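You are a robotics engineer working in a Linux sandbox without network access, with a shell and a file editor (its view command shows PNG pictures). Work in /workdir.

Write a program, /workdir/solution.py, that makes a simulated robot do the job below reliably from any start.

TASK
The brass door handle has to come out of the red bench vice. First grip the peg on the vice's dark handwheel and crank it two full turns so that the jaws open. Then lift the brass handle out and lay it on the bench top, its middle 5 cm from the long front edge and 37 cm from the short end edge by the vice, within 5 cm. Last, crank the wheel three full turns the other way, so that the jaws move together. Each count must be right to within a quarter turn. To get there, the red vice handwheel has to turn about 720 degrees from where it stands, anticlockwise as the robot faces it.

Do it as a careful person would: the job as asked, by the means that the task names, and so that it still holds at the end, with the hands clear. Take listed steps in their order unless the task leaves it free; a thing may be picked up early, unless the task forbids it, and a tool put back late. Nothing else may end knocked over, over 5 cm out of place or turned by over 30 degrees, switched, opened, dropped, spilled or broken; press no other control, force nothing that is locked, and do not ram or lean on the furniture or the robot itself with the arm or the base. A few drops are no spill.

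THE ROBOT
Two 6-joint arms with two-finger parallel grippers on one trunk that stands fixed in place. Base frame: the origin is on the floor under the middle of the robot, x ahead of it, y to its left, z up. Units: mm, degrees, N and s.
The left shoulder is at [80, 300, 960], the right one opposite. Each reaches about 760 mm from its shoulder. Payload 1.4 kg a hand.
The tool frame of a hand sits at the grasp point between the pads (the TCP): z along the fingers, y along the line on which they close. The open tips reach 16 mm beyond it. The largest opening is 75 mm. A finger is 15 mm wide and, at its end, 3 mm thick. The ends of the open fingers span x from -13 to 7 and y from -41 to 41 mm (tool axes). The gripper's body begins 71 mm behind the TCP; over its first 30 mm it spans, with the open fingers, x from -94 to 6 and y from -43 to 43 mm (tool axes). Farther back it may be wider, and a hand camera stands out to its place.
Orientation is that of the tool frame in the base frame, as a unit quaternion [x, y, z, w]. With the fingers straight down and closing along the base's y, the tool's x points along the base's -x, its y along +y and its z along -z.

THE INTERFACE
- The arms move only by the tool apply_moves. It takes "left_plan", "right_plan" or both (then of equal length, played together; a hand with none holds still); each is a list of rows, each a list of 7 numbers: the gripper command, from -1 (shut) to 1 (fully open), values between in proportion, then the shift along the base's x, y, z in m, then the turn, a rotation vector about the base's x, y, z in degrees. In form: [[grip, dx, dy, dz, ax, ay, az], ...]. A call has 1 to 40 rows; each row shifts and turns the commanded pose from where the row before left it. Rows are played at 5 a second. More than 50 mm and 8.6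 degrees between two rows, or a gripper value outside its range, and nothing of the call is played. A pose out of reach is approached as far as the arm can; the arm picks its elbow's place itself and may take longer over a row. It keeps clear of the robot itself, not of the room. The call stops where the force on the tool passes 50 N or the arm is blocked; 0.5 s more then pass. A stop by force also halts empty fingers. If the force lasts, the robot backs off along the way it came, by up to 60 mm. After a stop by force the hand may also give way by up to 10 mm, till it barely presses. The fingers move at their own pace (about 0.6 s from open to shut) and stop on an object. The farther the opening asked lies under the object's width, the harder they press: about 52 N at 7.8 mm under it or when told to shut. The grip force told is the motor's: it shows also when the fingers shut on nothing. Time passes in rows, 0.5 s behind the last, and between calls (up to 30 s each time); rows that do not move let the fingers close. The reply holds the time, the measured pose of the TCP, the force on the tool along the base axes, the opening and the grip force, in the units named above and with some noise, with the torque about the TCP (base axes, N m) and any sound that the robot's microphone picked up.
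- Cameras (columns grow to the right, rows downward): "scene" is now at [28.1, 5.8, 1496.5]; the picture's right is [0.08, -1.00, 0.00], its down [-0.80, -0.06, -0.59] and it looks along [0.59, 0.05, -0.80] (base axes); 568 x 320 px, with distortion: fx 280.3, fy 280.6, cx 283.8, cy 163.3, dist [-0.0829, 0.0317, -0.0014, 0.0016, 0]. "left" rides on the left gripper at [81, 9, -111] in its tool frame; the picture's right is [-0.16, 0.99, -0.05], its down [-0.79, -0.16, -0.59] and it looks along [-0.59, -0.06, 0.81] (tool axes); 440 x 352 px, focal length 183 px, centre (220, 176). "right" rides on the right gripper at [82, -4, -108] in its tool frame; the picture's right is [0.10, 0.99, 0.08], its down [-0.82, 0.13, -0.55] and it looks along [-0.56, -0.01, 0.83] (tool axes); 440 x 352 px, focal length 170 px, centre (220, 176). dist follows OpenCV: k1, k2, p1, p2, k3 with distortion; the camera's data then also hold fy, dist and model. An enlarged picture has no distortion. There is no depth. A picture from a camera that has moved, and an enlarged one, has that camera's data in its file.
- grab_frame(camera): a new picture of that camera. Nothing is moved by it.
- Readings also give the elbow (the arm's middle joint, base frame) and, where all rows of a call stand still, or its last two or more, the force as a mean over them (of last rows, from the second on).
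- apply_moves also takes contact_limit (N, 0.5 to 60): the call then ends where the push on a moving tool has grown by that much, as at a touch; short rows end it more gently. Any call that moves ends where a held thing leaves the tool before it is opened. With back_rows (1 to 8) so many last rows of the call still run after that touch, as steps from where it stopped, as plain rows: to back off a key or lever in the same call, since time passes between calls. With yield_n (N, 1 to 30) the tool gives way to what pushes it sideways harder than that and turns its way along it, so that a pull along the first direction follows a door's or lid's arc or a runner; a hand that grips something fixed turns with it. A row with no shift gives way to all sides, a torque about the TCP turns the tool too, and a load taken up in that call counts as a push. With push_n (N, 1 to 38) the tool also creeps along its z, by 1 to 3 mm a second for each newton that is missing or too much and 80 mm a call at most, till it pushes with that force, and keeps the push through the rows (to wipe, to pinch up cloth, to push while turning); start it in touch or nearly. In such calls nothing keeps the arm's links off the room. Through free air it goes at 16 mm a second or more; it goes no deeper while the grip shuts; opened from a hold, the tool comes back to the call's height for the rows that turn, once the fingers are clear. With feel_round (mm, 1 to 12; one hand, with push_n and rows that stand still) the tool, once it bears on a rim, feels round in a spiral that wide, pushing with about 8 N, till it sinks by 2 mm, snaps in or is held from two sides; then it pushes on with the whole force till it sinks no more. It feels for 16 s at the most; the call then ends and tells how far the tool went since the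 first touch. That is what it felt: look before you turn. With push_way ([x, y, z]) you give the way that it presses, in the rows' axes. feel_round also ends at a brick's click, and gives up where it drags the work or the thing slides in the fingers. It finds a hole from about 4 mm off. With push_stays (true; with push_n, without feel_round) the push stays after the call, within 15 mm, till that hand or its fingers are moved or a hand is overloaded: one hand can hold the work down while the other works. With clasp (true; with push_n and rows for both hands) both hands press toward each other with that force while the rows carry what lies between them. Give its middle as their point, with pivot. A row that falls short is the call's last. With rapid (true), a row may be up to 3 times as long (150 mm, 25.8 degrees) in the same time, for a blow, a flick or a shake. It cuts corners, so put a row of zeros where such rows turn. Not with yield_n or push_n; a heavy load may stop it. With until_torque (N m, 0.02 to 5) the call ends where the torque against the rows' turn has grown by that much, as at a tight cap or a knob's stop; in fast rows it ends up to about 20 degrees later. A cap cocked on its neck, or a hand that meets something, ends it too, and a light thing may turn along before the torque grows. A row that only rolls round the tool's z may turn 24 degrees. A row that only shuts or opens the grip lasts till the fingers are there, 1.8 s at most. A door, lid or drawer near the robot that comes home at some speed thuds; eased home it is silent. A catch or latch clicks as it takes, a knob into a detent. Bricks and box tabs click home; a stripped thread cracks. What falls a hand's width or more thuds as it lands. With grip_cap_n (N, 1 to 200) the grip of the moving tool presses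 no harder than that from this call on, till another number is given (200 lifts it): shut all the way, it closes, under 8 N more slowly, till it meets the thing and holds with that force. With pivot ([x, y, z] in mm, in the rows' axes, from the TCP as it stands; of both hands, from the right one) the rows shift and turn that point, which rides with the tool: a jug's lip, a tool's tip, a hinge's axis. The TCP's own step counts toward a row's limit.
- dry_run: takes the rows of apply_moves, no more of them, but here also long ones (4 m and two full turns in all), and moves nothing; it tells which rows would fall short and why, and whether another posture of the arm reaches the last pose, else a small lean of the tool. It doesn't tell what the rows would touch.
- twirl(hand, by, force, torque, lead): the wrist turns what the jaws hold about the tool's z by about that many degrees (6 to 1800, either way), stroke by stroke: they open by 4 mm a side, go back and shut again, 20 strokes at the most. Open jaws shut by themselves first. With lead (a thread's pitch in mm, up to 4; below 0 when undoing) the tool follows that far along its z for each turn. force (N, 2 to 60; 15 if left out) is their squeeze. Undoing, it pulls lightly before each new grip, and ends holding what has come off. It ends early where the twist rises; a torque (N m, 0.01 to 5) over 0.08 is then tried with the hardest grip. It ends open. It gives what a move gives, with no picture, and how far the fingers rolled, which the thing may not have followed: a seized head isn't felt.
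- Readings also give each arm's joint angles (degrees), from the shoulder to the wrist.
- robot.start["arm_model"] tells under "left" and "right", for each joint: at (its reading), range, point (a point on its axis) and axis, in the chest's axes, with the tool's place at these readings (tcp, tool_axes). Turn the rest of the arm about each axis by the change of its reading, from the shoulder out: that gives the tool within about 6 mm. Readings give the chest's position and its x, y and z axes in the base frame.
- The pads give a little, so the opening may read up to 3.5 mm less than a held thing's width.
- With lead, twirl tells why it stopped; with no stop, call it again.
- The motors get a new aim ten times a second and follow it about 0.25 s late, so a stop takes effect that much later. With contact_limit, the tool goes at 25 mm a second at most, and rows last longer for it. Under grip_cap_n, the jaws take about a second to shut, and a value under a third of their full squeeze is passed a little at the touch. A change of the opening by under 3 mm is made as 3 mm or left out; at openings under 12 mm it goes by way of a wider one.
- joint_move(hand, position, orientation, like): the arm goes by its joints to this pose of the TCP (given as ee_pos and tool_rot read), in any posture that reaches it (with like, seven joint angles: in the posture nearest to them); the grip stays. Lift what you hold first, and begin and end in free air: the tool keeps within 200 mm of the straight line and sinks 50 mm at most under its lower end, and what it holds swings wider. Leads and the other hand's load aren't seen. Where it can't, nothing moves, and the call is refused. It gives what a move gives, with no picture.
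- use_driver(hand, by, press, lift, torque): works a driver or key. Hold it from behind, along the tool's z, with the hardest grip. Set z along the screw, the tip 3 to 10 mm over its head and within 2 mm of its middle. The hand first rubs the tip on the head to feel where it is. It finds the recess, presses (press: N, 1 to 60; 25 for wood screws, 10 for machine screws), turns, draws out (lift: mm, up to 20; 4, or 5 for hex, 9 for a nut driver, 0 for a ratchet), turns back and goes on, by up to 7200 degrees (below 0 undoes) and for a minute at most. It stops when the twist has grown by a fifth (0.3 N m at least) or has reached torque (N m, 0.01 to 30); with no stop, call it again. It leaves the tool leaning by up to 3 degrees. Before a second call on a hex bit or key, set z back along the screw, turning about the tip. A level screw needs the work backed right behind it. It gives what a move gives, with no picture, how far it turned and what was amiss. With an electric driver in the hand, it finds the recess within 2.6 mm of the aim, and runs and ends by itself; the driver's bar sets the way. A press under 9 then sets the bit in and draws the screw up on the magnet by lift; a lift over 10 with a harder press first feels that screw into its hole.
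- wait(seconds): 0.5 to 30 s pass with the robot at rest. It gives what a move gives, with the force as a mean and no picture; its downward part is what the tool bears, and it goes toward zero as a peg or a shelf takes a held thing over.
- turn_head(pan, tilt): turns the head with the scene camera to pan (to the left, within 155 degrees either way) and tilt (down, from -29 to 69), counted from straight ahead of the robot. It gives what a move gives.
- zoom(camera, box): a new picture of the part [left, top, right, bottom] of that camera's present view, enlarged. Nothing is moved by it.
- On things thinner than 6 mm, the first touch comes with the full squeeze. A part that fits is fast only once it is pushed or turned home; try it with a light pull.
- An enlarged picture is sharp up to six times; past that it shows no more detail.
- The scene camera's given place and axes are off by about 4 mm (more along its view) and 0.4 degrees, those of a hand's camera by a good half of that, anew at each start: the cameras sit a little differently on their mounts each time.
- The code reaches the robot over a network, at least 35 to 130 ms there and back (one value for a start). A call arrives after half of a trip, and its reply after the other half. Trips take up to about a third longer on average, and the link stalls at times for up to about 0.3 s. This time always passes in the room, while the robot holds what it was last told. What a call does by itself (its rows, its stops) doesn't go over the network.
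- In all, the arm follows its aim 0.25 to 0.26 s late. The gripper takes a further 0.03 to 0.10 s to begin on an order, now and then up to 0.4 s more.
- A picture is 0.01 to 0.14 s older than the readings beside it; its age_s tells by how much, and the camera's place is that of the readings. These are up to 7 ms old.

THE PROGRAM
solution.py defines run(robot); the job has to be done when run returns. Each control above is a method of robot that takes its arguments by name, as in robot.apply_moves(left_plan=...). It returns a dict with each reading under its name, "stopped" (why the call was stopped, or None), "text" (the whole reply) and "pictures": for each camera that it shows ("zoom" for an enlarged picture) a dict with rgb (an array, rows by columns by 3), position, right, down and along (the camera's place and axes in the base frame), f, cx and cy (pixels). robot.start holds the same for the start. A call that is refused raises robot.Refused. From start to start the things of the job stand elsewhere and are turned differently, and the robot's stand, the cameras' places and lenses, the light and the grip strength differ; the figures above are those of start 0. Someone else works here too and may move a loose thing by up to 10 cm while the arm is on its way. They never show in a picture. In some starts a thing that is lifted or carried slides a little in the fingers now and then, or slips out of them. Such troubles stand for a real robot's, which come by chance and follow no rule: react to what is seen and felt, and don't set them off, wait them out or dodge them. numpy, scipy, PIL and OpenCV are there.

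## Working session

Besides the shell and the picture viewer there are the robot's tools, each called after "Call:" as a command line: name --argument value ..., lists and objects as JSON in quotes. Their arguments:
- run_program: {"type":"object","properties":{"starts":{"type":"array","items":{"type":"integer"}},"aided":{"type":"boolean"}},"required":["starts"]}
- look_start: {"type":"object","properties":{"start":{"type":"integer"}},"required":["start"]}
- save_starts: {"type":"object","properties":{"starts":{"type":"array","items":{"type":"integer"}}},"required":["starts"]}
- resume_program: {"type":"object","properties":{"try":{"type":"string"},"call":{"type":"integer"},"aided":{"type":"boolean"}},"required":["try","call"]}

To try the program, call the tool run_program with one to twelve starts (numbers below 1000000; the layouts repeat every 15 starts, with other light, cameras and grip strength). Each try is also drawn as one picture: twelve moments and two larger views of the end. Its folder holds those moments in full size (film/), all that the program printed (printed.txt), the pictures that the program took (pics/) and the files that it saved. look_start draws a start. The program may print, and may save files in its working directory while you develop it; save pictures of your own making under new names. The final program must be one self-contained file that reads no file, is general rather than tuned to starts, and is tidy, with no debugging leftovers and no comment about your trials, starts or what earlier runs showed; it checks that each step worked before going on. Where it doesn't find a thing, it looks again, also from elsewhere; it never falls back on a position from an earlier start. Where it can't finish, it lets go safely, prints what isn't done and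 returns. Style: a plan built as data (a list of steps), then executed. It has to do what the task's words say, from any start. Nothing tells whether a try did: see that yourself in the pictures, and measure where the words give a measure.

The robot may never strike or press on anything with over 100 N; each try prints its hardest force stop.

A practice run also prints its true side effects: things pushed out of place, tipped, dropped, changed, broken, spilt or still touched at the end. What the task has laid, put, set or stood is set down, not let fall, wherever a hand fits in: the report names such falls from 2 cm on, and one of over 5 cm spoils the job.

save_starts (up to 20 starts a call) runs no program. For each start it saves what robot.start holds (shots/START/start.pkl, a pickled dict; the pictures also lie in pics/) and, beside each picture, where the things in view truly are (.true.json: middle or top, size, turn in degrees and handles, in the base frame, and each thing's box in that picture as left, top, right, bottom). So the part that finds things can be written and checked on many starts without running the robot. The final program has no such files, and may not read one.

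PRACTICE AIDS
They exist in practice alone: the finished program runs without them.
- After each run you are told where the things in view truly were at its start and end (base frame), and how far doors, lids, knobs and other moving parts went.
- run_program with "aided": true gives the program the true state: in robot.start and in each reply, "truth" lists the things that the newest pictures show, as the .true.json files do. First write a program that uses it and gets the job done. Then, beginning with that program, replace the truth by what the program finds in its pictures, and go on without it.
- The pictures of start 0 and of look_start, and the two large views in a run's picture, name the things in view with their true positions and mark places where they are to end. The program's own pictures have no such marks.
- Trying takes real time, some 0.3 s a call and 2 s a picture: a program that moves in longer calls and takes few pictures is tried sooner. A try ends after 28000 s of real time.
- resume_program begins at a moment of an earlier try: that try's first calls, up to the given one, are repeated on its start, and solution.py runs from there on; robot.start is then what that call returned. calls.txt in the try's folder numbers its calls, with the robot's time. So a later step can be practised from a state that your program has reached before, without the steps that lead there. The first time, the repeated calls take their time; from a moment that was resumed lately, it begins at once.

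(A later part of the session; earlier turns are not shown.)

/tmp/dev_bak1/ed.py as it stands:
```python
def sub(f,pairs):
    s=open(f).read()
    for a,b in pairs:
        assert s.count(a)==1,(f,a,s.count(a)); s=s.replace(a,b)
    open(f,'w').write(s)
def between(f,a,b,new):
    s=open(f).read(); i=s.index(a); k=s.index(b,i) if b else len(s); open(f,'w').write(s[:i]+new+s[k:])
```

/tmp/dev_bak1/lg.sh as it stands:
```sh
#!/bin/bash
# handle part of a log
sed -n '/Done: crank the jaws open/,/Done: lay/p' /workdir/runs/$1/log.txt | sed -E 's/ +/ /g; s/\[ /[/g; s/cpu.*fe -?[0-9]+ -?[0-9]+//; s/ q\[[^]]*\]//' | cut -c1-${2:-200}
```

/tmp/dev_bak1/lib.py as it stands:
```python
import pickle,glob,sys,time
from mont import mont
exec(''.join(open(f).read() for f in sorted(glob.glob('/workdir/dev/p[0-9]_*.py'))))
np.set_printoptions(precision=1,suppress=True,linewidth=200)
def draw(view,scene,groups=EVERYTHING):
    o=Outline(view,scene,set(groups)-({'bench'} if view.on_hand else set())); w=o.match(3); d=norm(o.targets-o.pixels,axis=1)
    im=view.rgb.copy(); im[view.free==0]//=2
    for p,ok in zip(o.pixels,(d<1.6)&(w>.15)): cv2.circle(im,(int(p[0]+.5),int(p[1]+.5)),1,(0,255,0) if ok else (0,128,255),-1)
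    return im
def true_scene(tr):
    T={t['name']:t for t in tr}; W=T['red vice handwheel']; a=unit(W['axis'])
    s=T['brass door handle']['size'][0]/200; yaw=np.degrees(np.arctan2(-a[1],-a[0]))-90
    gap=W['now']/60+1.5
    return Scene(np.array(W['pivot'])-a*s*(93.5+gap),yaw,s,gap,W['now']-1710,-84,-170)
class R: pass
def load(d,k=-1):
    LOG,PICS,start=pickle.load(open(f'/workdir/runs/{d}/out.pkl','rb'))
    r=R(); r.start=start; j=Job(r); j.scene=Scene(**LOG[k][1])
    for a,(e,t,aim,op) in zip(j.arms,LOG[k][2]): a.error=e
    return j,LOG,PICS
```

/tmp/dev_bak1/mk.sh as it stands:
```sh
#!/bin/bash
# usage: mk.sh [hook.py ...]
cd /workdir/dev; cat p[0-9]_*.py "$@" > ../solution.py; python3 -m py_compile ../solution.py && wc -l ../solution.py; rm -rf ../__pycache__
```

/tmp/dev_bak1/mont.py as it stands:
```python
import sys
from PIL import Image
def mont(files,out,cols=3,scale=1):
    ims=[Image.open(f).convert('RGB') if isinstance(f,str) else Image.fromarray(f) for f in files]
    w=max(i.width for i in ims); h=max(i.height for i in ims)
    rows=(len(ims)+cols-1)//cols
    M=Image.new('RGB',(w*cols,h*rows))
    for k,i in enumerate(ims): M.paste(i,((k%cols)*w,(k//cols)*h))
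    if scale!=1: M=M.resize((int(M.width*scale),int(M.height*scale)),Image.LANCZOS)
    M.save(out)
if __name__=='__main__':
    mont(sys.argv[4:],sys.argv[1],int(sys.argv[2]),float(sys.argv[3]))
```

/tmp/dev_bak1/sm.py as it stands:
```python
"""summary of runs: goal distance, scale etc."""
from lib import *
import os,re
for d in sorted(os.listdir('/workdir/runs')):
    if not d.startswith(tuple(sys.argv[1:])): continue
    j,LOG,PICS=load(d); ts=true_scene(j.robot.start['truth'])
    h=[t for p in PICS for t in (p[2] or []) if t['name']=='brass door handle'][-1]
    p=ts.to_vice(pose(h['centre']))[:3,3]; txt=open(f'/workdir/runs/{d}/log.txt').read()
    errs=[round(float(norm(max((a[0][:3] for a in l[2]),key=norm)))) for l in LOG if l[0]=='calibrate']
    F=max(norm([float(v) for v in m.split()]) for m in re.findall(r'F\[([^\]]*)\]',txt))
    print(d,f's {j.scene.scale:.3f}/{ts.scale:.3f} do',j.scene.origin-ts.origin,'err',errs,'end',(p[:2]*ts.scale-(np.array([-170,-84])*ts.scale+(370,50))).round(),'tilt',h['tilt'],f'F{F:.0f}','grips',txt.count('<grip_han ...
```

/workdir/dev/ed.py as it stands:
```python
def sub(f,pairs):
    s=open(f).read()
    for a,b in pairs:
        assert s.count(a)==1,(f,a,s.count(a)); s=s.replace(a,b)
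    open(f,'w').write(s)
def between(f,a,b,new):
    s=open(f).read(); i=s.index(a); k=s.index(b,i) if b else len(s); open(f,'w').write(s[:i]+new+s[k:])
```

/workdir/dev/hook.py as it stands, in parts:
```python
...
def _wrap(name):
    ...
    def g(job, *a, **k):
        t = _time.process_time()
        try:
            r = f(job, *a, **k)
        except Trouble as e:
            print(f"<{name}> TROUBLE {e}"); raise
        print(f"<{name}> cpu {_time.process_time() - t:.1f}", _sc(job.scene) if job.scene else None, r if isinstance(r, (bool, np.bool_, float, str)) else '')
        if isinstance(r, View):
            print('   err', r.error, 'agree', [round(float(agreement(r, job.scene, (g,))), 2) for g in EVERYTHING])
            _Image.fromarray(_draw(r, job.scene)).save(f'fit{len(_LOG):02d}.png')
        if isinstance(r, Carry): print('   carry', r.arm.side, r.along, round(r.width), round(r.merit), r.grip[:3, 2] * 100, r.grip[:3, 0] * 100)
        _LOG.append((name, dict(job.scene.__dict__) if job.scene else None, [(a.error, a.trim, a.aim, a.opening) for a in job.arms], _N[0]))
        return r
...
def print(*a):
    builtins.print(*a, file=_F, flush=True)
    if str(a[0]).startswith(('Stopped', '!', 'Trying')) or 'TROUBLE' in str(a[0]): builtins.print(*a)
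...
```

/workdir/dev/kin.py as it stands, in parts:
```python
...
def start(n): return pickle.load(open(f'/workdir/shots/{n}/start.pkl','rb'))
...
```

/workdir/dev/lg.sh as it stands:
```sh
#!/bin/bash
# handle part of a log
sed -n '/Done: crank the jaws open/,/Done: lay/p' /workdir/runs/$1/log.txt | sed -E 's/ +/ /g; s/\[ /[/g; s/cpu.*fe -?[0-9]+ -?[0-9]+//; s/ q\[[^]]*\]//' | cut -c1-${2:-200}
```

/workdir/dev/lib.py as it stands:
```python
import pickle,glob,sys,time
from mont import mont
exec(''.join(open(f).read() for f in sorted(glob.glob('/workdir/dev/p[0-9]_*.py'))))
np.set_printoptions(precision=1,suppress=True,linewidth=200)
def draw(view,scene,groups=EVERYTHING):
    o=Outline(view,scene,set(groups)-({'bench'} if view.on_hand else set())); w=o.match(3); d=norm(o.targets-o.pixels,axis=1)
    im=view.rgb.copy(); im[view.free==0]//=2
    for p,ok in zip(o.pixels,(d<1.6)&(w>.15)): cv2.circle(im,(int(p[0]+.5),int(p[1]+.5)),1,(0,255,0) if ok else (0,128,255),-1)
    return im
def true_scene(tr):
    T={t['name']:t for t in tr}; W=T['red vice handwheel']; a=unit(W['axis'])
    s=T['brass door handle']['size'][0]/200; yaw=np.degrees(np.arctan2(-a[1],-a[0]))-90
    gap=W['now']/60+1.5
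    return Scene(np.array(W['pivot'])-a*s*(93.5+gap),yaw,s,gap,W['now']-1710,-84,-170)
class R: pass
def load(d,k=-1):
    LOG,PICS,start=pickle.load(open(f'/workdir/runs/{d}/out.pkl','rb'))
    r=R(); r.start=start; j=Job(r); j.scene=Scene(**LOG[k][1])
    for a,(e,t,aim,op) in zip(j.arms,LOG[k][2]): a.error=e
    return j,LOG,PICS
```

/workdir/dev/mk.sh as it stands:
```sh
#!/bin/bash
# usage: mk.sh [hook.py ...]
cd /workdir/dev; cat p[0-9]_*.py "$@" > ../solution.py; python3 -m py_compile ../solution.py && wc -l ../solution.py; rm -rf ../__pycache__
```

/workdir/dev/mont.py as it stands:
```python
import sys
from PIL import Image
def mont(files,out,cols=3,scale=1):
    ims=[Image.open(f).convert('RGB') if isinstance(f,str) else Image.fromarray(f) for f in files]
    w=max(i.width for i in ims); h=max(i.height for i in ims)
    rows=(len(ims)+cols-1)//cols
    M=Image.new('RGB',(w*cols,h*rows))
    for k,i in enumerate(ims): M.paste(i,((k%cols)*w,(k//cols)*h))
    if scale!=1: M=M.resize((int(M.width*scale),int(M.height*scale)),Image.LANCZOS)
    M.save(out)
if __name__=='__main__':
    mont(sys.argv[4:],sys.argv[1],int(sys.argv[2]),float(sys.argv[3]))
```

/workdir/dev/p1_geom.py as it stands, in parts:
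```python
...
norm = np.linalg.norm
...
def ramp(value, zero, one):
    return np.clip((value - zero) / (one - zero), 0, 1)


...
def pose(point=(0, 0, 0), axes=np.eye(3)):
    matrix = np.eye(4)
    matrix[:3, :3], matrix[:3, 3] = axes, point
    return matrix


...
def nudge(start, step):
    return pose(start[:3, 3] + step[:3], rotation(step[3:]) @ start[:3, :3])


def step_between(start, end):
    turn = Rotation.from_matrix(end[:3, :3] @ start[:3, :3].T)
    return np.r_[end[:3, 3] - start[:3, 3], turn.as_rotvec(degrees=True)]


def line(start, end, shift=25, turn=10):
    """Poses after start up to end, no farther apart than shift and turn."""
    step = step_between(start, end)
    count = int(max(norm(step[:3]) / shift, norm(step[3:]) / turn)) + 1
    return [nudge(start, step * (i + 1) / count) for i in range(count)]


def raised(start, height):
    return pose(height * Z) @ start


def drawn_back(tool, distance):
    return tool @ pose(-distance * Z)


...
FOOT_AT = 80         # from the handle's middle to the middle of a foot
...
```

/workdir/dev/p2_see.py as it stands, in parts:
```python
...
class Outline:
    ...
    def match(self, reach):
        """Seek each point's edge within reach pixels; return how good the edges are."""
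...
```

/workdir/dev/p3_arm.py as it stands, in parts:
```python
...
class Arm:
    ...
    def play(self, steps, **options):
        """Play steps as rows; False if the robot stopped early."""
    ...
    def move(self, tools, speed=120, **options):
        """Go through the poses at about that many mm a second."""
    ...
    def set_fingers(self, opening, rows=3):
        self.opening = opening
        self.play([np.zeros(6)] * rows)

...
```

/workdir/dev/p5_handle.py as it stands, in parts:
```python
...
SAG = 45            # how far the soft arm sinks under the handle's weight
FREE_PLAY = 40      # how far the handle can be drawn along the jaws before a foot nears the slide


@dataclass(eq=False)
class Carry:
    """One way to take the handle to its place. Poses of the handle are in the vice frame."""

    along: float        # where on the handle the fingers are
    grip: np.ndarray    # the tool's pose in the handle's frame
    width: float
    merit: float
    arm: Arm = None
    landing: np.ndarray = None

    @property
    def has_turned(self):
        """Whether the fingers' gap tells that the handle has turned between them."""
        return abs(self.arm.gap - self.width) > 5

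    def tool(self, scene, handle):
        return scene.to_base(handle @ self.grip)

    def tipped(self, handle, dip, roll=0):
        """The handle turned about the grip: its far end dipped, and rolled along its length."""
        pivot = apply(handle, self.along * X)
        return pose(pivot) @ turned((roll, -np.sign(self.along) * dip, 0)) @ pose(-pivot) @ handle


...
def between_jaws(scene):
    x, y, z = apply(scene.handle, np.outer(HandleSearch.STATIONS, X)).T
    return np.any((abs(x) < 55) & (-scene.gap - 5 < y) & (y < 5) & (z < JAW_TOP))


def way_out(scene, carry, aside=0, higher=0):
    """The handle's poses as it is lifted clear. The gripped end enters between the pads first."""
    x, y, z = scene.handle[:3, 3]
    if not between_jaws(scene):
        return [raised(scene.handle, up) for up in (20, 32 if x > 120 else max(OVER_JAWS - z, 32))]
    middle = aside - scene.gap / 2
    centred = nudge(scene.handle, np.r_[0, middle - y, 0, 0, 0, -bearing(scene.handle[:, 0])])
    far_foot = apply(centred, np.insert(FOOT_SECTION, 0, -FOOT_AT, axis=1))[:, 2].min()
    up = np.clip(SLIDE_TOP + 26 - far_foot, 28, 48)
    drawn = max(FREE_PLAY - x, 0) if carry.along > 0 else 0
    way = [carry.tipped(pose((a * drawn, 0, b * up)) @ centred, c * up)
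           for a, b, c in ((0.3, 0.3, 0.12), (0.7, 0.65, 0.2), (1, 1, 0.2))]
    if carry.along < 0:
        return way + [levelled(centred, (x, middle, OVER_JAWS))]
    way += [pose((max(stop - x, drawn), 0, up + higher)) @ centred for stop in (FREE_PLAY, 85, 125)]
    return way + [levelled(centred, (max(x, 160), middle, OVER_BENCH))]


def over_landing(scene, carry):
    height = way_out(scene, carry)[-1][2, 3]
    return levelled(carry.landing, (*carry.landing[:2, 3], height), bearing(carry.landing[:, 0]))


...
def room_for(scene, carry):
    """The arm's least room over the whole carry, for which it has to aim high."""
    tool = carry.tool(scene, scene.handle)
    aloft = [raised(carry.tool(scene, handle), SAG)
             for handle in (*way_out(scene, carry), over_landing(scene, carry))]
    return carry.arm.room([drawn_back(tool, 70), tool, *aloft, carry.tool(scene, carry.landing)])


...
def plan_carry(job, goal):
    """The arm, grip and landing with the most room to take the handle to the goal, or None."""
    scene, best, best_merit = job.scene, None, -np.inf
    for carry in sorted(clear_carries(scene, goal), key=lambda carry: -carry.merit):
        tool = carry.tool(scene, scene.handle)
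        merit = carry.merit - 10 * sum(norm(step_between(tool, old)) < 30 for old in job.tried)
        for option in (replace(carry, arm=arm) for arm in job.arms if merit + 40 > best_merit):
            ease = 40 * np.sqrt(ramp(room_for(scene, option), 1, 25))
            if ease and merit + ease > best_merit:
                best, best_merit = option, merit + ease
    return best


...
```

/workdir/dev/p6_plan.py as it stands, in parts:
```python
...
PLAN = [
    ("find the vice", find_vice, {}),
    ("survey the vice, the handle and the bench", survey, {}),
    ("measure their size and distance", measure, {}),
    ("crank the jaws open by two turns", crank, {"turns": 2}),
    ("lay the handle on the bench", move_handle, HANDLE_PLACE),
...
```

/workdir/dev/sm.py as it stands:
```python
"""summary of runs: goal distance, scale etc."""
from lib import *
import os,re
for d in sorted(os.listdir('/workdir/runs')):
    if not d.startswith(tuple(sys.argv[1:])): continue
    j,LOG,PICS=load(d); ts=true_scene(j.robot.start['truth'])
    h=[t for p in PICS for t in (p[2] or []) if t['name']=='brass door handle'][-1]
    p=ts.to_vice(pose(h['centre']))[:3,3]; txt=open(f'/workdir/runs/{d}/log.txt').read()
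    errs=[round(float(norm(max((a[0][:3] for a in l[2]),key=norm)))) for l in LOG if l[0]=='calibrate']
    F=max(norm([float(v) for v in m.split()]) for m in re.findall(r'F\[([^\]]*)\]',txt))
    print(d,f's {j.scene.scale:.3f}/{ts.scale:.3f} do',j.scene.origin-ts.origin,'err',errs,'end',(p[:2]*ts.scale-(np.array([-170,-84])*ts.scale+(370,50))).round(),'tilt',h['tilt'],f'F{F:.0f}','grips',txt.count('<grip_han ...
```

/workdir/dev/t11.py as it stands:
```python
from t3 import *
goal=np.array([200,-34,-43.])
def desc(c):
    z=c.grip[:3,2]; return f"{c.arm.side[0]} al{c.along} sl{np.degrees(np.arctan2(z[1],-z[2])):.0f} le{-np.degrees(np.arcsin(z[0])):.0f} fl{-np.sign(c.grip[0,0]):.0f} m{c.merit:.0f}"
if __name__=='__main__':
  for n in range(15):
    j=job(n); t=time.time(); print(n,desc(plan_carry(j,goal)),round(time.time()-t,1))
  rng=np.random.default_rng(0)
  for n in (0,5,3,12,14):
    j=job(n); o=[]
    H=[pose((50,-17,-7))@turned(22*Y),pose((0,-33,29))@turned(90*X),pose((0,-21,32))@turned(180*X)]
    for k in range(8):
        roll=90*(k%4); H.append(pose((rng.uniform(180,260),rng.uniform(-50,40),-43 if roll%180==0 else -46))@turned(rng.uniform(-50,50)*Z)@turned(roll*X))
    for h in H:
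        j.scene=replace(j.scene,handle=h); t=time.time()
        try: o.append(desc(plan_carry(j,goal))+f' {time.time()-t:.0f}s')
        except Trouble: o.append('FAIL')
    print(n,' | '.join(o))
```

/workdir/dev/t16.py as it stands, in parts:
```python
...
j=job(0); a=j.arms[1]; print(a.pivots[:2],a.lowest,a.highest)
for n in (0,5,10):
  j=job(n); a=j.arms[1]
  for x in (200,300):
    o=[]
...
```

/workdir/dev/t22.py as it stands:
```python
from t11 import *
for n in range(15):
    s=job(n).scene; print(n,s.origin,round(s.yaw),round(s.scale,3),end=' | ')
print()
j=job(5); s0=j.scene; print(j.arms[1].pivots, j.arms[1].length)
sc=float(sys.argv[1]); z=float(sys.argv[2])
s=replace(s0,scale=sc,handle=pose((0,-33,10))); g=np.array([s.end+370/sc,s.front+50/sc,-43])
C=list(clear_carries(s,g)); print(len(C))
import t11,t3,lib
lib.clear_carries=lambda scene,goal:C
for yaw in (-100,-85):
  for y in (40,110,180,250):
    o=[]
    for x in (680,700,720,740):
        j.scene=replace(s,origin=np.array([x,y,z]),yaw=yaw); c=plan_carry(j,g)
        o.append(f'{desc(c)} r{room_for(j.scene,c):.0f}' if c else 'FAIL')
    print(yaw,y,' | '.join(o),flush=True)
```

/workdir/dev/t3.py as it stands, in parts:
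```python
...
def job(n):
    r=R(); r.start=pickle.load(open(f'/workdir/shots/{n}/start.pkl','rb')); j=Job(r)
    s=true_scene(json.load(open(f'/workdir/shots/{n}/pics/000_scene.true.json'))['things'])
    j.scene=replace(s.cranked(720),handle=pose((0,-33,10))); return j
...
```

```bash
cd /workdir/dev && cp p5_handle.py p5_handle.v1 && python3 - <<'E'
from ed import *
sub('p5_handle.py',[
('''FREE_PLAY = 40      # how far the handle can be drawn along the jaws before a foot nears the slide
''','''FREE_PLAY = 40      # how far the handle can be drawn along the jaws before a foot nears the slide
RISES = {1: 0, 0.55: -22, 0.1: -36}     # and their merits; a stretched arm has to stay low
'''),
('''    arm: Arm = None
    landing: np.ndarray = None
''','''    arm: Arm = None
    landing: np.ndarray = None
    rise: float = 1     # the hand's lift in the vice, as a share of the far foot's
'''),
('''    way = [carry.tipped(pose((a * drawn, 0, b * up)) @ centred, c * up)
           for a, b, c in ((0.3, 0.3, 0.12), (0.7, 0.65, 0.2), (1, 1, 0.2))]
''','''
    def lifted(shift, near, far):
        near *= carry.rise
        return carry.tipped(pose((shift, 0, near)) @ centred, np.degrees((near - far) / (2 * FOOT_AT)))

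    way = [lifted(a * drawn, b * up, c * up)
           for a, b, c in ((0.3, 0.3, -0.03), (0.7, 0.65, 0.1), (1, 1, 0.45))]
'''),
('''    way += [pose((max(stop - x, drawn), 0, up + higher)) @ centred for stop in (FREE_PLAY, 85, 125)]
''','''    way += [lifted(max(stop - x, drawn), up + higher, up + higher) for stop in (FREE_PLAY, 85, 125)]
'''),
('''    aloft = [raised(carry.tool(scene, handle), SAG)
             for handle in (*way_out(scene, carry), over_landing(scene, carry))]
''','''    aloft = [raised(carry.tool(scene, handle), SAG * ramp(number, -1, 1.25))
             for number, handle in enumerate([*way_out(scene, carry), over_landing(scene, carry)])]
'''),
('''    """The arm's least room over the whole carry, for which it has to aim high."""''',
 '''    """The arm's least room over the whole carry; it has to aim higher as it takes up the weight."""'''),
('''        merit = carry.merit - 10 * sum(norm(step_between(tool, old)) < 30 for old in job.tried)
        for option in (replace(carry, arm=arm) for arm in job.arms if merit + 40 > best_merit):
            ease = 40 * np.sqrt(ramp(room_for(scene, option), 1, 25))
            if ease and merit + ease > best_merit:
''','''        repeats = sum(norm(step_between(tool, old)) < 30 for old in job.tried)
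        for rise, arm in itertools.product(RISES if between_jaws(scene) else [1], job.arms):
            option, merit = replace(carry, arm=arm, rise=rise), carry.merit + RISES[rise] - 10 * repeats
            if merit + 40 <= best_merit:
                break
            ease = 40 * np.sqrt(ramp(room_for(scene, option), 1, 25))
            if ease and merit + ease > best_merit:
''')])
sub('t11.py',[('m{c.merit:.0f}"','ri{c.rise} m{c.merit:.0f}"')])
sub('hook.py',[("r.arm.side, r.along,","r.arm.side, r.rise, round(room_for(job.scene, r)), r.along,")])
sub('t22.py',[('''for n in range(15):
    s=job(n).scene; print(n,s.origin,round(s.yaw),round(s.scale,3),end=' | ')
print()
''','''for n in (0,5,10):
    j=job(n); j.scene=replace(j.scene,handle=pose((0,-33,10))); c=plan_carry(j,goal); print(n,desc(c),round(room_for(j.scene,c)))
'''),('; print(j.arms[1].pivots, j.arms[1].length)','')])
E
OMP_NUM_THREADS=1 timeout 570 python3 t22.py 1.02 952
```

```text
0 r al80 sl53 le20 fl1 ri1 m43 8
5 r al80 sl53 le50 fl-1 ri1 m35 16
10 r al80 sl53 le20 fl1 ri1 m43 13
227
-100 40 r al80 sl46 le45 fl-1 ri1 m40 r31 | r al80 sl53 le50 fl-1 ri1 m35 r35 | r al80 sl53 le50 fl-1 ri1 m35 r23 | r al80 sl53 le50 fl-1 ri0.55 m35 r27
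-100 110 r al80 sl53 le50 fl-1 ri1 m35 r34 | r al80 sl53 le50 fl-1 ri1 m35 r18 | r al80 sl53 le50 fl-1 ri0.55 m35 r22 | r al80 sl53 le50 fl-1 ri0.55 m35 r6
-100 180 r al80 sl53 le50 fl-1 ri0.55 m35 r24 | r al80 sl53 le50 fl-1 ri0.55 m35 r9 | r al80 sl53 le60 fl-1 ri0.1 m19 r10 | FAIL
-100 250 l al80 sl53 le-5 fl1 ri1 m33 r32 | l al80 sl53 le-5 fl1 ri1 m33 r20 | l al80 sl53 le-5 fl1 ri1 m33 r6 | l al80 sl53 le-5 fl1 ri0.1 m13 r3
-85 40 r al80 sl53 le15 fl1 ri1 m41 r18 | r al80 sl53 le20 fl1 ri0.55 m43 r17 | r al80 sl53 le15 fl1 ri0.1 m41 r11 | FAIL
-85 110 r al80 sl53 le20 fl1 ri0.55 m43 r13 | r al80 sl53 le50 fl-1 ri0.1 m35 r17 | FAIL | FAIL
-85 180 r al80 sl53 le50 fl-1 ri0.1 m35 r9 | FAIL | FAIL | FAIL
-85 250 FAIL | FAIL | FAIL | FAIL
```

```bash
cd /workdir/dev && cat > low.py <<'E'
RISES = {0.55: 0}
del PLAN[5:]
E
./mk.sh hook.py low.py
```

```text
1499 ../solution.py
```

Call:
run_program --starts '[230,235,240,255]' --aided true

```text
start 230: the program ran to its end; ended at 187 s after 105 calls; force stops 0; side effects: none; picture: runs/028_start230/film.png
truly, at the start (base frame, mm): red vice handwheel middle [563.0, 124.0, 954.0], turned to 1740.0 degrees (shut 0.0, open 3600.0); brass door handle middle [671.0, 118.0, 961.0], turned 84.0 degrees; red vice jaw middle [663.0, 119.0, 969.0], slid to 29.6 (shut 0.0, open 61.0); screwdrivers drawer middle [683.0, -573.0, 752.0], slid to 0.0 (shut 0.0, open 347.0); spanners drawer middle [739.0, -51.0, 752.0], slid to 0.0 (shut 0.0, open 347.0)
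truly, at the end (base frame, mm): red vice handwheel middle [551.0, 125.0, 952.0], turned to 2440.1 degrees (shut 0.0, open 3600.0); brass door handle middle [666.0, -83.0, 905.0], turned 80.0 degrees; main bench top [943.0, -864.0, 890.0], turned -96.0 degrees
truly, parts that move: red vice handwheel turns from 0 (shut) to 3600 (open) degrees: 1740 at the start, 1739.9 to 2440.1 on the way, 2440.1 at the end; red vice jaw slides from 0 (shut) to 61 (open) mm: 29.6 at the start, 29.6 to 41.4 on the way, 41.4 at the end; screwdrivers drawer slides from 0 (shut) to 347 (open) mm: 0 at the start, 0 to 0 on the way, 0 at the end; spanners drawer slides from 0 (shut) to 347 (open) mm: 0 at the start, 0 to 0 on the way, 0 at the end; second skate wheel bearing slides from 0 (shut) to 7 (open) mm: 0 at the start, 0 to 0 on the way, 0 at the end

start 235: the program ran to its end; ended at 179 s after 98 calls; force stops 0; side effects: none; picture: runs/028_start235/film.png
truly, at the start (base frame, mm): red vice handwheel middle [565.0, 71.0, 955.0], turned to 1740.0 degrees (shut 0.0, open 3600.0); brass door handle middle [674.0, 71.0, 962.0], turned 87.0 degrees; main bench top [1003.0, -895.0, 891.0], turned -93.0 degrees; red vice jaw middle [665.0, 71.0, 969.0], slid to 29.6 (shut 0.0, open 61.0); spanners drawer middle [751.0, -94.0, 753.0], slid to 0.0 (shut 0.0, open 347.0)
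truly, at the end (base frame, mm): red vice handwheel middle [553.0, 72.0, 955.0], turned to 2458.9 degrees (shut 0.0, open 3600.0); brass door handle middle [681.0, -129.0, 905.0], turned 87.0 degrees; main bench top [1003.0, -895.0, 891.0], turned -93.0 degrees
truly, parts that move: red vice handwheel turns from 0 (shut) to 3600 (open) degrees: 1740 at the start, 1740 to 2458.9 on the way, 2458.9 at the end; red vice jaw slides from 0 (shut) to 61 (open) mm: 29.6 at the start, 29.6 to 41.8 on the way, 41.8 at the end; spanners drawer slides from 0 (shut) to 347 (open) mm: 0 at the start, 0 to 0 on the way, 0 at the end; screwdrivers drawer slides from 0 (shut) to 347 (open) mm: 0 at the start, 0 to 0 on the way, 0 at the end

start 240: the program ran to its end; ended at 209 s after 114 calls; force stops 0; side effects: none; picture: runs/028_start240/film.png
truly, at the start (base frame, mm): red vice handwheel middle [553.0, 79.0, 945.0], turned to 1740.0 degrees (shut 0.0, open 3600.0); brass door handle middle [661.0, 92.0, 952.0], turned 94.0 degrees; main bench top [1091.0, -810.0, 882.0], turned -86.0 degrees; red vice jaw middle [650.0, 91.0, 960.0], slid to 29.0 (shut 0.0, open 60.0)
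truly, at the end (base frame, mm): red vice handwheel middle [541.0, 78.0, 945.0], turned to 2460.7 degrees (shut 0.0, open 3600.0); brass door handle middle [670.0, -108.0, 899.0], turned 98.0 degrees; main bench top [1091.0, -810.0, 882.0], turned -86.0 degrees
truly, parts that move: red vice handwheel turns from 0 (shut) to 3600 (open) degrees: 1740 at the start, 1739.5 to 2460.7 on the way, 2460.7 at the end; red vice jaw slides from 0 (shut) to 60 (open) mm: 29 at the start, 29 to 41 on the way, 41 at the end; spanners drawer slides from 0 (shut) to 340 (open) mm: 0 at the start, 0 to 0 on the way, 0 at the end; skate wheel bearing slides from 0 (shut) to 7 (open) mm: 0 at the start, 0 to 0 on the way, 0 at the end; second skate wheel bearing slides from 0 (shut) to 7 (open) mm: 0 at the start, 0 to 0 on the way, 0 at the end; screwdrivers drawer slides from 0 (shut) to 340 (open) mm: 0 at the start, 0 to 0 on the way, 0 at the end

start 255: the program ran to its end; ended at 188 s after 101 calls; force stops 0; side effects: none; picture: runs/028_start255/film.png
truly, at the start (base frame, mm): red vice handwheel middle [553.0, 79.0, 945.0], turned to 1740.0 degrees (shut 0.0, open 3600.0); brass door handle middle [660.0, 92.0, 952.0], turned 94.0 degrees; main bench top [1091.0, -810.0, 882.0], turned -86.0 degrees; red vice jaw middle [650.0, 91.0, 960.0], slid to 29.0 (shut 0.0, open 60.0)
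truly, at the end (base frame, mm): red vice handwheel middle [541.0, 78.0, 945.0], turned to 2460.2 degrees (shut 0.0, open 3600.0); brass door handle middle [661.0, -115.0, 899.0], turned 94.0 degrees; main bench top [1091.0, -810.0, 882.0], turned -86.0 degrees
truly, parts that move: red vice handwheel turns from 0 (shut) to 3600 (open) degrees: 1740 at the start, 1738.3 to 2460.2 on the way, 2460.2 at the end; red vice jaw slides from 0 (shut) to 60 (open) mm: 29 at the start, 29 to 41 on the way, 41 at the end; spanners drawer slides from 0 (shut) to 340 (open) mm: 0 at the start, 0 to 0 on the way, 0 at the end; skate wheel bearing slides from 0 (shut) to 7 (open) mm: 0 at the start, 0 to 0 on the way, 0 at the end; second skate wheel bearing slides from 0 (shut) to 7 (open) mm: 0 at the start, 0 to 0 on the way, 0 at the end; screwdrivers drawer slides from 0 (shut) to 340 (open) mm: 0 at the start, 0 to 0 on the way, 0 at the end
```

```bash
cd /workdir/dev && python3 sm.py 028; for s in 230 235 240 255; do ./lg.sh 028_start$s 150 | sed -n '/grip_handle/,/lift_handle/p' | grep '#' | sed -E 's/.* n([0-9]+) .*lag\[[^ ]+ [^ ]+ ([^ ]+) .*/\1:\2/' | tr '\n' ' '; echo; done; sed -i 's/0.55/0.1/' low.py; ./mk.sh hook.py low.py
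```

```text
028_start230 s 1.013/1.020 do [ 2.1 -3.   1.7] err [10, 10, 10] end [ 3. 30.] tilt 101 F14 grips 1 strokes 5 stops 0
028_start235 s 1.028/1.020 do [ 8.  -4.5 -4. ] err [10, 11, 13] end [ 3. 30.] tilt 90 F13 grips 1 strokes 5 stops 0
028_start240 s 0.987/1.000 do [-3.5 -1.4  4.2] err [3, 4, 5, 5] end [-1.  9.] tilt 0 F23 grips 1 strokes 6 stops 0
028_start255 s 0.963/1.000 do [-9.   0.5  9.5] err [9, 9, 9] end [ 6. -0.] tilt 0 F16 grips 1 strokes 5 stops 0
2:-4.6 1:-3.4 1:-1. 1:0.4 2:8.1 1:14.1 1:18.8 1:23.4 1:26.8 2:37.2 2:45.5 1:49.1 1:46.6 2:43.4 1:47.3 5:41.4 5:39.7 1:35.8 1:35. 6:32.3 1:31.6 1:23.9 1:24.6 
2:-1.3 1:0.9 1:2.7 1:3.7 2:11.4 1:16.8 1:20.9 1:24.3 1:27.8 2:38.3 2:46.6 1:50.5 1:45.7 1:42.6 2:45. 5:41.6 1:41.9 5:38.1 1:36.3 6:24.5 2:20.1 1:25. 1:21.2 
2:-0.8 1:0. 1:0.5 2:8.4 1:12.1 1:16.2 1:20.1 1:22.2 2:32.5 1:43. 1:47.4 1:50.2 1:48.2 2:44.8 1:44.8 5:42.2 4:39.6 1:37.8 6:35.2 1:30.9 1:26.7 1:24.1 
2:-5.1 1:-2.9 1:-0.8 1:1.1 1:2.5 2:10.6 1:14.7 1:19.3 1:23.3 1:26.7 2:37.2 2:44.6 1:46.9 1:47.2 2:40.2 1:42.3 5:40.8 4:38.9 6:32.4 1:31.2 
1499 ../solution.py
```

Call:
run_program --starts '[245,250,270]' --aided true

```text
start 245: the program ran to its end; ended at 169 s after 88 calls; force stops 0; side effects: none; picture: runs/029_start245/film.png
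truly, at the start (base frame, mm): red vice handwheel middle [563.0, 124.0, 954.0], turned to 1740.0 degrees (shut 0.0, open 3600.0); brass door handle middle [674.0, 118.0, 961.0], turned 84.0 degrees; main bench top [943.0, -864.0, 890.0], turned -96.0 degrees; red vice jaw middle [663.0, 119.0, 969.0], slid to 29.6 (shut 0.0, open 61.0); screwdrivers drawer middle [683.0, -573.0, 752.0], slid to 0.0 (shut 0.0, open 347.0); spanners drawer middle [739.0, -51.0, 752.0], slid to 0.0 (shut 0.0, open 347.0)
truly, at the end (base frame, mm): red vice handwheel middle [551.0, 125.0, 953.0], turned to 2447.5 degrees (shut 0.0, open 3600.0); brass door handle middle [656.0, -74.0, 907.0], turned 94.0 degrees; main bench top [943.0, -864.0, 890.0], turned -96.0 degrees
truly, parts that move: red vice handwheel turns from 0 (shut) to 3600 (open) degrees: 1740 at the start, 1739.9 to 2447.6 on the way, 2447.5 at the end; red vice jaw slides from 0 (shut) to 61 (open) mm: 29.6 at the start, 29.6 to 41.6 on the way, 41.6 at the end; screwdrivers drawer slides from 0 (shut) to 347 (open) mm: 0 at the start, 0 to 0 on the way, 0 at the end; spanners drawer slides from 0 (shut) to 347 (open) mm: 0 at the start, 0 to 0 on the way, 0 at the end; second skate wheel bearing slides from 0 (shut) to 7 (open) mm: 0 at the start, 0 to 0 on the way, 0 at the end

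start 250: the program ran to its end; ended at 181 s after 97 calls; force stops 0; side effects: none; picture: runs/029_start250/film.png
truly, at the start (base frame, mm): red vice handwheel middle [565.0, 71.0, 955.0], turned to 1740.0 degrees (shut 0.0, open 3600.0); brass door handle middle [676.0, 71.0, 962.0], turned 87.0 degrees; main bench top [1003.0, -895.0, 891.0], turned -93.0 degrees; red vice jaw middle [665.0, 71.0, 969.0], slid to 29.6 (shut 0.0, open 61.0); spanners drawer middle [751.0, -94.0, 753.0], slid to 0.0 (shut 0.0, open 347.0)
truly, at the end (base frame, mm): red vice handwheel middle [553.0, 72.0, 955.0], turned to 2458.9 degrees (shut 0.0, open 3600.0); brass door handle middle [670.0, -129.0, 908.0], turned 92.0 degrees; main bench top [1003.0, -895.0, 891.0], turned -93.0 degrees
truly, parts that move: red vice handwheel turns from 0 (shut) to 3600 (open) degrees: 1740 at the start, 1740 to 2458.9 on the way, 2458.9 at the end; red vice jaw slides from 0 (shut) to 61 (open) mm: 29.6 at the start, 29.6 to 41.8 on the way, 41.8 at the end; spanners drawer slides from 0 (shut) to 347 (open) mm: 0 at the start, 0 to 0 on the way, 0 at the end; screwdrivers drawer slides from 0 (shut) to 347 (open) mm: 0 at the start, 0 to 0 on the way, 0 at the end

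start 270: the program ran to its end; ended at 191 s after 101 calls; force stops 0; side effects: none; picture: runs/029_start270/film.png
truly, at the start (base frame, mm): red vice handwheel middle [553.0, 79.0, 945.0], turned to 1740.0 degrees (shut 0.0, open 3600.0); brass door handle middle [661.0, 92.0, 952.0], turned 94.0 degrees; red vice jaw middle [650.0, 91.0, 960.0], slid to 29.0 (shut 0.0, open 60.0)
truly, at the end (base frame, mm): red vice handwheel middle [541.0, 78.0, 945.0], turned to 2456.1 degrees (shut 0.0, open 3600.0); brass door handle middle [669.0, -113.0, 899.0], turned 100.0 degrees; main bench top [1091.0, -810.0, 882.0], turned -86.0 degrees
truly, parts that move: red vice handwheel turns from 0 (shut) to 3600 (open) degrees: 1740 at the start, 1740 to 2456.2 on the way, 2456.1 at the end; red vice jaw slides from 0 (shut) to 60 (open) mm: 29 at the start, 29 to 40.9 on the way, 40.9 at the end; spanners drawer slides from 0 (shut) to 340 (open) mm: 0 at the start, 0 to 0 on the way, 0 at the end; skate wheel bearing slides from 0 (shut) to 7 (open) mm: 0 at the start, 0 to 0 on the way, 0 at the end; second skate wheel bearing slides from 0 (shut) to 7 (open) mm: 0 at the start, 0 to 0 on the way, 0 at the end; screwdrivers drawer slides from 0 (shut) to 340 (open) mm: 0 at the start, 0 to 0 on the way, 0 at the end
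```

```bash
cd /workdir/dev && python3 sm.py 029; for s in 028_start230 028_start235 028_start255 029_start250; do echo == $s; ./lg.sh $s 150 | grep -E "^ carry" | tail -1;  ./lg.sh $s 150 | sed -n '/lift_handle/,/let_go/p' | grep '#' | tail -5; done; grep -A1 -E "^<(survey|overview|measure)" ../runs/028_start255/log.txt | grep "^<" | cut -c1-100
```

```text
029_start245 s 1.030/1.020 do [7.7 4.  2. ] err [10, 9, 13] end [-5. 19.] tilt 0 F14 grips 1 strokes 4 stops 0
029_start250 s 1.017/1.020 do [ 6.9 -3.4 -1.4] err [8, 9, 12] end [ 3. 19.] tilt 0 F15 grips 1 strokes 5 stops 0
029_start270 s 0.988/1.000 do [-4.3  0.3  2.2] err [6, 6, 6] end [4. 8.] tilt 0 F15 grips 1 strokes 6 stops 0
== 028_start230
 carry right 0.55 33 80 43 34 [-76.6 51.3 -38.7] [64.3 61.2 -46.1]
 #97 r t175 n2 p[631. -171.4 943.9] lag[8.9 3.6 16.4 1.1 -3.3 1.2] F[-8.2 -0.2 -2.4] M[-17. -7. 4.] gap 43.2 
 #98 r t175 n1 p[629.7 -170.5 933.9] lag[9.9 3.8 19.1 1.3 -3.6 1.4] F[-4. -0.1 -2.4] M[-22. 3. 0.] gap 43.2 
 #99 r t177 n6 p[629.5 -171.4 924.1] lag[1.1 1.4 -9.5 0.3 0.4 0.2] F[-0.8 0.1 3.4] M[-21. 7. -1.] gap 43.2 
 #100 r t179 n3 p[634.4 -170.9 929.2] lag[-3.8 0.9 -14.6 0.1 2. 0.3] F[-0.3 0.8 3.2] M[-2. -4. -1.] gap 55.2 
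 #101 r t181 n11 p[606.6 -210.5 970.2] lag[-3.3 -2.3 3.6 0.1 -0.4 0.3] F[5.3 0. 0. ] M[-4. -1. -7.] gap 55.2 
== 028_start235
 carry right 0.55 30 80 43 35 [-70.7 56.5 -42.6] [70.7 56.5 -42.6]
 #90 r t167 n1 p[654.8 -219.5 929.9] lag[8.5 7.1 18.6 1.1 -3.7 1.2] F[1.4 0.2 -2. ] M[-18. 10. -7.] gap 43.2 
 #91 r t169 n6 p[652.9 -219. 916.3] lag[0.8 2.8 -6.7 0.5 -0.3 0.4] F[0.3 -0.9 3.3] M[-26. 14. -4.] gap 43.2 
 #92 r t170 n2 p[655.5 -217.7 916.3] lag[-1.8 1.5 -16.7 -0.2 1.1 0.1] F[2.1 -1.8 4.8] M[-19. 20. 1.] gap 42.9 
 #93 r t171 n3 p[659.4 -218.2 920. ] lag[-5.7 2. -20.4 -0.3 2.4 -0. ] F[-1. -0.5 3.5] M[-4. 0. 3.] gap 54.9 
 #94 r t174 n11 p[632. -257.8 961. ] lag[-3.8 -0.6 5.8 0.1 -0.2 0.2] F[4.7 -0.6 0.1] M[4. -3. -7.] gap 54.9 
== 028_start255
 carry right 0.55 13 80 43 43 [-34.2 75. -56.6] [-94. -27.3 20.6]
 #93 r t175 n6 p[653.9 -194.1 917.7] lag[2.2 3.8 0.6 1. -1. 0.5] F[-0.9 -0.8 0.6] M[-7. 5. 3.] gap 42.0 
 #94 r t176 n2 p[655.6 -192.7 915.1] lag[0.5 2.4 -6.8 0.3 -0.1 0.4] F[1.1 -0.9 1.4] M[7. 8. 4.] gap 42.0 
 #95 r t178 n2 p[657.9 -190.5 911.7] lag[-1.8 0.2 -13.4 -0.6 0.7 0.2] F[-1.3 -1.6 2.7] M[21. 6. 6.] gap 42.0 
 #96 r t180 n3 p[660.7 -191.3 915.3] lag[-4.6 1. -17. -1. 1.4 0.5] F[0. -0.7 0.2] M[-7. 6. -3.] gap 54.0 
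 #97 r t182 n11 p[627.9 -210. 967.3] lag[-4.2 -3.3 4.8 0.1 -0.3 0.1] F[4.9 0.3 -1.2] M[-2. -4. -4.] gap 54.0 
== 029_start250
 carry right 0.1 24 80 43 40 [-70.7 50.9 -49.1] [70.7 50.9 -49.1]
 #89 r t168 n1 p[654.9 -217.9 934.6] lag[10.1 6.8 15.8 1.4 -3.4 1. ] F[-8.8 -0.6 -4. ] M[-14. 1. 2.] gap 42.6 
 #90 r t170 n6 p[654.4 -216.8 919.3] lag[-0.3 0.7 -6.6 -0.3 0.6 0. ] F[3.4 -0.5 1.6] M[11. -3. -5.] gap 42.6 
 #91 r t171 n2 p[655.3 -215.4 918.4] lag[-1.2 -0.7 -15.7 -0.4 0.9 -0.3] F[1.8 -1.4 4.8] M[-7. -1. 6.] gap 42.6 
 #92 r t173 n3 p[659.3 -215.3 921.8] lag[-5.2 -0.8 -19.1 -0.6 2.2 -0.4] F[2.2 -1.2 4.2] M[0. 15. -5.] gap 54.6 
 #93 r t175 n11 p[630.4 -254.8 959.1] lag[1.3 -1.2 12.1 0.4 -1.3 0. ] F[-0.2 1.6 -2.3] M[-2. -6. -1.] gap 54.6 
<survey> cpu 0.3 o[696.4  99.  929.7] yaw -86.3 s 1.000 gap 29.6 peg 30 fe -84 -170 h[ -0.3 -21.1  1
<overview> cpu 0.5 o[696.4  99.  929.7] yaw -86.3 s 1.000 gap 29.6 peg 30 fe -84 -170 h[ -0.3 -21.1 
<overview> cpu 0.5 o[696.4  99.  929.7] yaw -86.3 s 1.000 gap 29.6 peg 30 fe -84 -170 h[ -0.3 -21.1 
<measure> cpu 1.4 o[671.6  93.2 951.5] yaw -86.4 s 0.963 gap 29.7 peg 30 fe -83 -170 h[ -0.1 -20.5  
```

```bash
cd /workdir/dev && cat > mkrel.py <<'E'
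"""release test: mkrel.py RUN... -> rel.py with the lag at the moment before the first release"""
import sys,re
T={}
for d in sys.argv[1:]:
    L=open(f'/workdir/runs/{d}/log.txt').read().split('\n'); i=next(k for k,l in enumerate(L) if l.startswith('<lay_handle>')); l=L[i-4]
    n,s,t=re.match(r'\s*#(\d+) (\w) t(\d+)',l).groups(); T[int(t)]=(s,[float(v) for v in re.search(r'lag\[([^\]]*)\]',l).group(1).split()]); print(d,n)
open('rel.py','w').write(f'_T={T!r}\n'+'''
def run(robot):
    s,lag=_T[min(_T,key=lambda t:abs(t-robot.start['t']))]
    class A(Arm):
        def __init__(a):
            a.robot,a.side,a.reply=robot,{'l':'left','r':'right'}[s],robot.start
            a.aim=nudge(a.reading,np.array(lag)); a.error=np.zeros(6); a.trim=np.zeros(6); a.opening=0
    arm=A(); p=arm.reading; g=arm.gap
    for w in (3.5,7,10.5,14):
        arm.set_fingers(g+w,2); print(step_between(p,arm.reading).round(1)[:3],arm.gap,end=' ')
    arm.move([drawn_back(arm.tool, 25), raised(drawn_back(arm.tool, 60), 15)], 40)
    arm.play([np.array([-15,-15 if s=='r' else 15,15,0,0,0.])]*8)
''')
E
python3 mkrel.py 028_start230 028_start235 027_start220 027_start225 027_start224; ./mk.sh rel.py
```

```text
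028_start230 99
028_start235 92
027_start220 100
027_start225 96
027_start224 98
1442 ../solution.py
```

Call:
resume_program --try "028_start230" --call 99 --aided true

```text
start 230: the program ran to its end; ended at 186 s after 6 calls; force stops 0; side effects: none; picture: runs/030_start230/film.png
truly, at the start (base frame, mm): red vice handwheel middle [563.0, 124.0, 954.0], turned to 1740.0 degrees (shut 0.0, open 3600.0); brass door handle middle [671.0, 118.0, 961.0], turned 84.0 degrees; red vice jaw middle [663.0, 119.0, 969.0], slid to 29.6 (shut 0.0, open 61.0); screwdrivers drawer middle [683.0, -573.0, 752.0], slid to 0.0 (shut 0.0, open 347.0); spanners drawer middle [739.0, -51.0, 752.0], slid to 0.0 (shut 0.0, open 347.0)
truly, at the end (base frame, mm): red vice handwheel middle [551.0, 125.0, 952.0], turned to 2440.1 degrees (shut 0.0, open 3600.0); brass door handle middle [663.0, -83.0, 905.0], turned 79.0 degrees; main bench top [943.0, -864.0, 890.0], turned -96.0 degrees; oak batten middle [788.0, -46.0, 926.0], turned -54.0 degrees; second skate wheel bearing middle [895.0, -323.0, 918.0], slid to 0.0 (shut 0.0, open 7.0)
truly, parts that move: red vice handwheel turns from 0 (shut) to 3600 (open) degrees: 1740 at the start, 1739.9 to 2440.1 on the way, 2440.1 at the end; red vice jaw slides from 0 (shut) to 61 (open) mm: 29.6 at the start, 29.6 to 41.4 on the way, 41.4 at the end; screwdrivers drawer slides from 0 (shut) to 347 (open) mm: 0 at the start, 0 to 0 on the way, 0 at the end; spanners drawer slides from 0 (shut) to 347 (open) mm: 0 at the start, 0 to 0 on the way, 0 at the end; skate wheel bearing slides from 0 (shut) to 7 (open) mm: 0 at the start, 0 to 0 on the way, 0 at the end; second skate wheel bearing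 slides from 0 (shut) to 7 (open) mm: 0 at the start, 0 to 0 on the way, 0 at the end
[3.9 0.1 4. ] 47.2 [3.3 0.4 2.4] 50.1 [4.6 0.9 4.4] 54.1 [5.  0.8 4.7] 57.0
```

Call:
resume_program --try "028_start235" --call 92 --aided true

```text
start 235: the program ran to its end; ended at 179 s after 6 calls; force stops 0; side effects: none; picture: runs/031_start235/film.png
truly, at the start (base frame, mm): red vice handwheel middle [565.0, 71.0, 955.0], turned to 1740.0 degrees (shut 0.0, open 3600.0); brass door handle middle [674.0, 71.0, 962.0], turned 87.0 degrees; main bench top [1003.0, -895.0, 891.0], turned -93.0 degrees; red vice jaw middle [665.0, 71.0, 969.0], slid to 29.6 (shut 0.0, open 61.0); spanners drawer middle [751.0, -94.0, 753.0], slid to 0.0 (shut 0.0, open 347.0)
truly, at the end (base frame, mm): red vice handwheel middle [553.0, 72.0, 955.0], turned to 2458.9 degrees (shut 0.0, open 3600.0); brass door handle middle [676.0, -130.0, 905.0], turned 86.0 degrees; main bench top [1003.0, -895.0, 891.0], turned -93.0 degrees
truly, parts that move: red vice handwheel turns from 0 (shut) to 3600 (open) degrees: 1740 at the start, 1740 to 2458.9 on the way, 2458.9 at the end; red vice jaw slides from 0 (shut) to 61 (open) mm: 29.6 at the start, 29.6 to 41.8 on the way, 41.8 at the end; spanners drawer slides from 0 (shut) to 347 (open) mm: 0 at the start, 0 to 0 on the way, 0 at the end; screwdrivers drawer slides from 0 (shut) to 347 (open) mm: 0 at the start, 0 to 0 on the way, 0 at the end
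[4.6 0.  2.7] 45.9 [4.5 0.  2.5] 50.1 [ 5.4 -0.2  3.1] 52.8 [ 6.5 -0.2  4.4] 56.7
```

Call:
resume_program --try "027_start225" --call 96 --aided true

```text
start 225: the program ran to its end; ended at 202 s after 6 calls; force stops 0; side effects: none; picture: runs/032_start225/film.png
truly, at the start (base frame, mm): red vice handwheel middle [553.0, 79.0, 945.0], turned to 1740.0 degrees (shut 0.0, open 3600.0); brass door handle middle [660.0, 92.0, 952.0], turned 94.0 degrees; main bench top [1091.0, -810.0, 882.0], turned -86.0 degrees; red vice jaw middle [650.0, 91.0, 960.0], slid to 29.0 (shut 0.0, open 60.0)
truly, at the end (base frame, mm): red vice handwheel middle [541.0, 78.0, 945.0], turned to 2458.1 degrees (shut 0.0, open 3600.0); brass door handle middle [693.0, -109.0, 896.0], turned 87.0 degrees; main bench top [1091.0, -810.0, 882.0], turned -86.0 degrees
truly, parts that move: red vice handwheel turns from 0 (shut) to 3600 (open) degrees: 1740 at the start, 1739.4 to 2458.1 on the way, 2458.1 at the end; red vice jaw slides from 0 (shut) to 60 (open) mm: 29 at the start, 29 to 41 on the way, 41 at the end; spanners drawer slides from 0 (shut) to 340 (open) mm: 0 at the start, 0 to 0 on the way, 0 at the end; screwdrivers drawer slides from 0 (shut) to 340 (open) mm: 0 at the start, 0 to 0 on the way, 0 at the end
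[ 2.5 -0.3  4.5] 45.3 [ 2.6 -0.7  4.4] 48.4 [ 2.8 -0.3  4.7] 52.1 [ 3.5 -0.2  5.9] 55.2
```

```bash
cd /workdir/dev && python3 - <<'E'
from ed import *
sub('rel.py',[('''    for w in (3.5,7,10.5,14):
        arm.set_fingers(g+w,2);''','''    def pic(): robot.grab_frame(camera=arm.side)
    pic()
    for w in (3.5,7,14):
        arm.set_fingers(g+w,2); pic();'''),('''    arm.move([drawn_back(arm.tool, 25), raised(drawn_back(arm.tool, 60), 15)], 40)
''','''    t=arm.tool
    for q in line(arm.aim,drawn_back(t,25),10): arm.move([q], 40); pic(); print(step_between(p,arm.reading).round(1)[:3])
''')])
E
./mk.sh rel.py
```

```text
1445 ../solution.py
```

Call:
resume_program --try "028_start235" --call 92 --aided true

```text
start 235: the program ran to its end; ended at 179 s after 16 calls; force stops 0; side effects: none; picture: runs/033_start235/film.png
truly, at the start (base frame, mm): red vice handwheel middle [565.0, 71.0, 955.0], turned to 1740.0 degrees (shut 0.0, open 3600.0); brass door handle middle [674.0, 71.0, 962.0], turned 87.0 degrees; main bench top [1003.0, -895.0, 891.0], turned -93.0 degrees; red vice jaw middle [665.0, 71.0, 969.0], slid to 29.6 (shut 0.0, open 61.0); spanners drawer middle [751.0, -94.0, 753.0], slid to 0.0 (shut 0.0, open 347.0)
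truly, at the end (base frame, mm): red vice handwheel middle [553.0, 72.0, 955.0], turned to 2458.9 degrees (shut 0.0, open 3600.0); brass door handle middle [676.0, -130.0, 905.0], turned 86.0 degrees; main bench top [1003.0, -895.0, 891.0], turned -93.0 degrees; skate wheel middle [941.0, -349.0, 903.0], turned 166.0 degrees; red vice jaw middle [653.0, 72.0, 969.0], slid to 41.8 (shut 0.0, open 61.0); screwdrivers drawer middle [726.0, -619.0, 753.0], slid to 0.0 (shut 0.0, open 347.0); spanners drawer middle [751.0, -94.0, 753.0], slid to 0.0 (shut 0.0, open 347.0)
truly, parts that move: red vice handwheel turns from 0 (shut) to 3600 (open) degrees: 1740 at the start, 1740 to 2458.9 on the way, 2458.9 at the end; red vice jaw slides from 0 (shut) to 61 (open) mm: 29.6 at the start, 29.6 to 41.8 on the way, 41.8 at the end; spanners drawer slides from 0 (shut) to 347 (open) mm: 0 at the start, 0 to 0 on the way, 0 at the end; screwdrivers drawer slides from 0 (shut) to 347 (open) mm: 0 at the start, 0 to 0 on the way, 0 at the end
[ 4.5 -0.2  2.5] 45.9 [ 4.5 -0.2  2.4] 50.1 [ 6.4 -0.1  4.5] 57.0 [ 6.6 -2.7  5.1]
[ 4.4 -4.   5.1]
[-1.5 -9.8  5.6]
[ -4.  -16.7   9.6]
```

```bash
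cd /workdir/dev && ls ../runs/033_start235/pics/*.png | xargs -n1 basename | tr '\n' ' '; python3 mont.py /tmp/m.png 4 0.75 $(ls ../runs/033_start235/pics/*right.png | tail -8)
```

```text
117_right.png 119_right.png 121_right.png 123_right.png 125_right.png 127_right.png 129_right.png 131_right.png 
```

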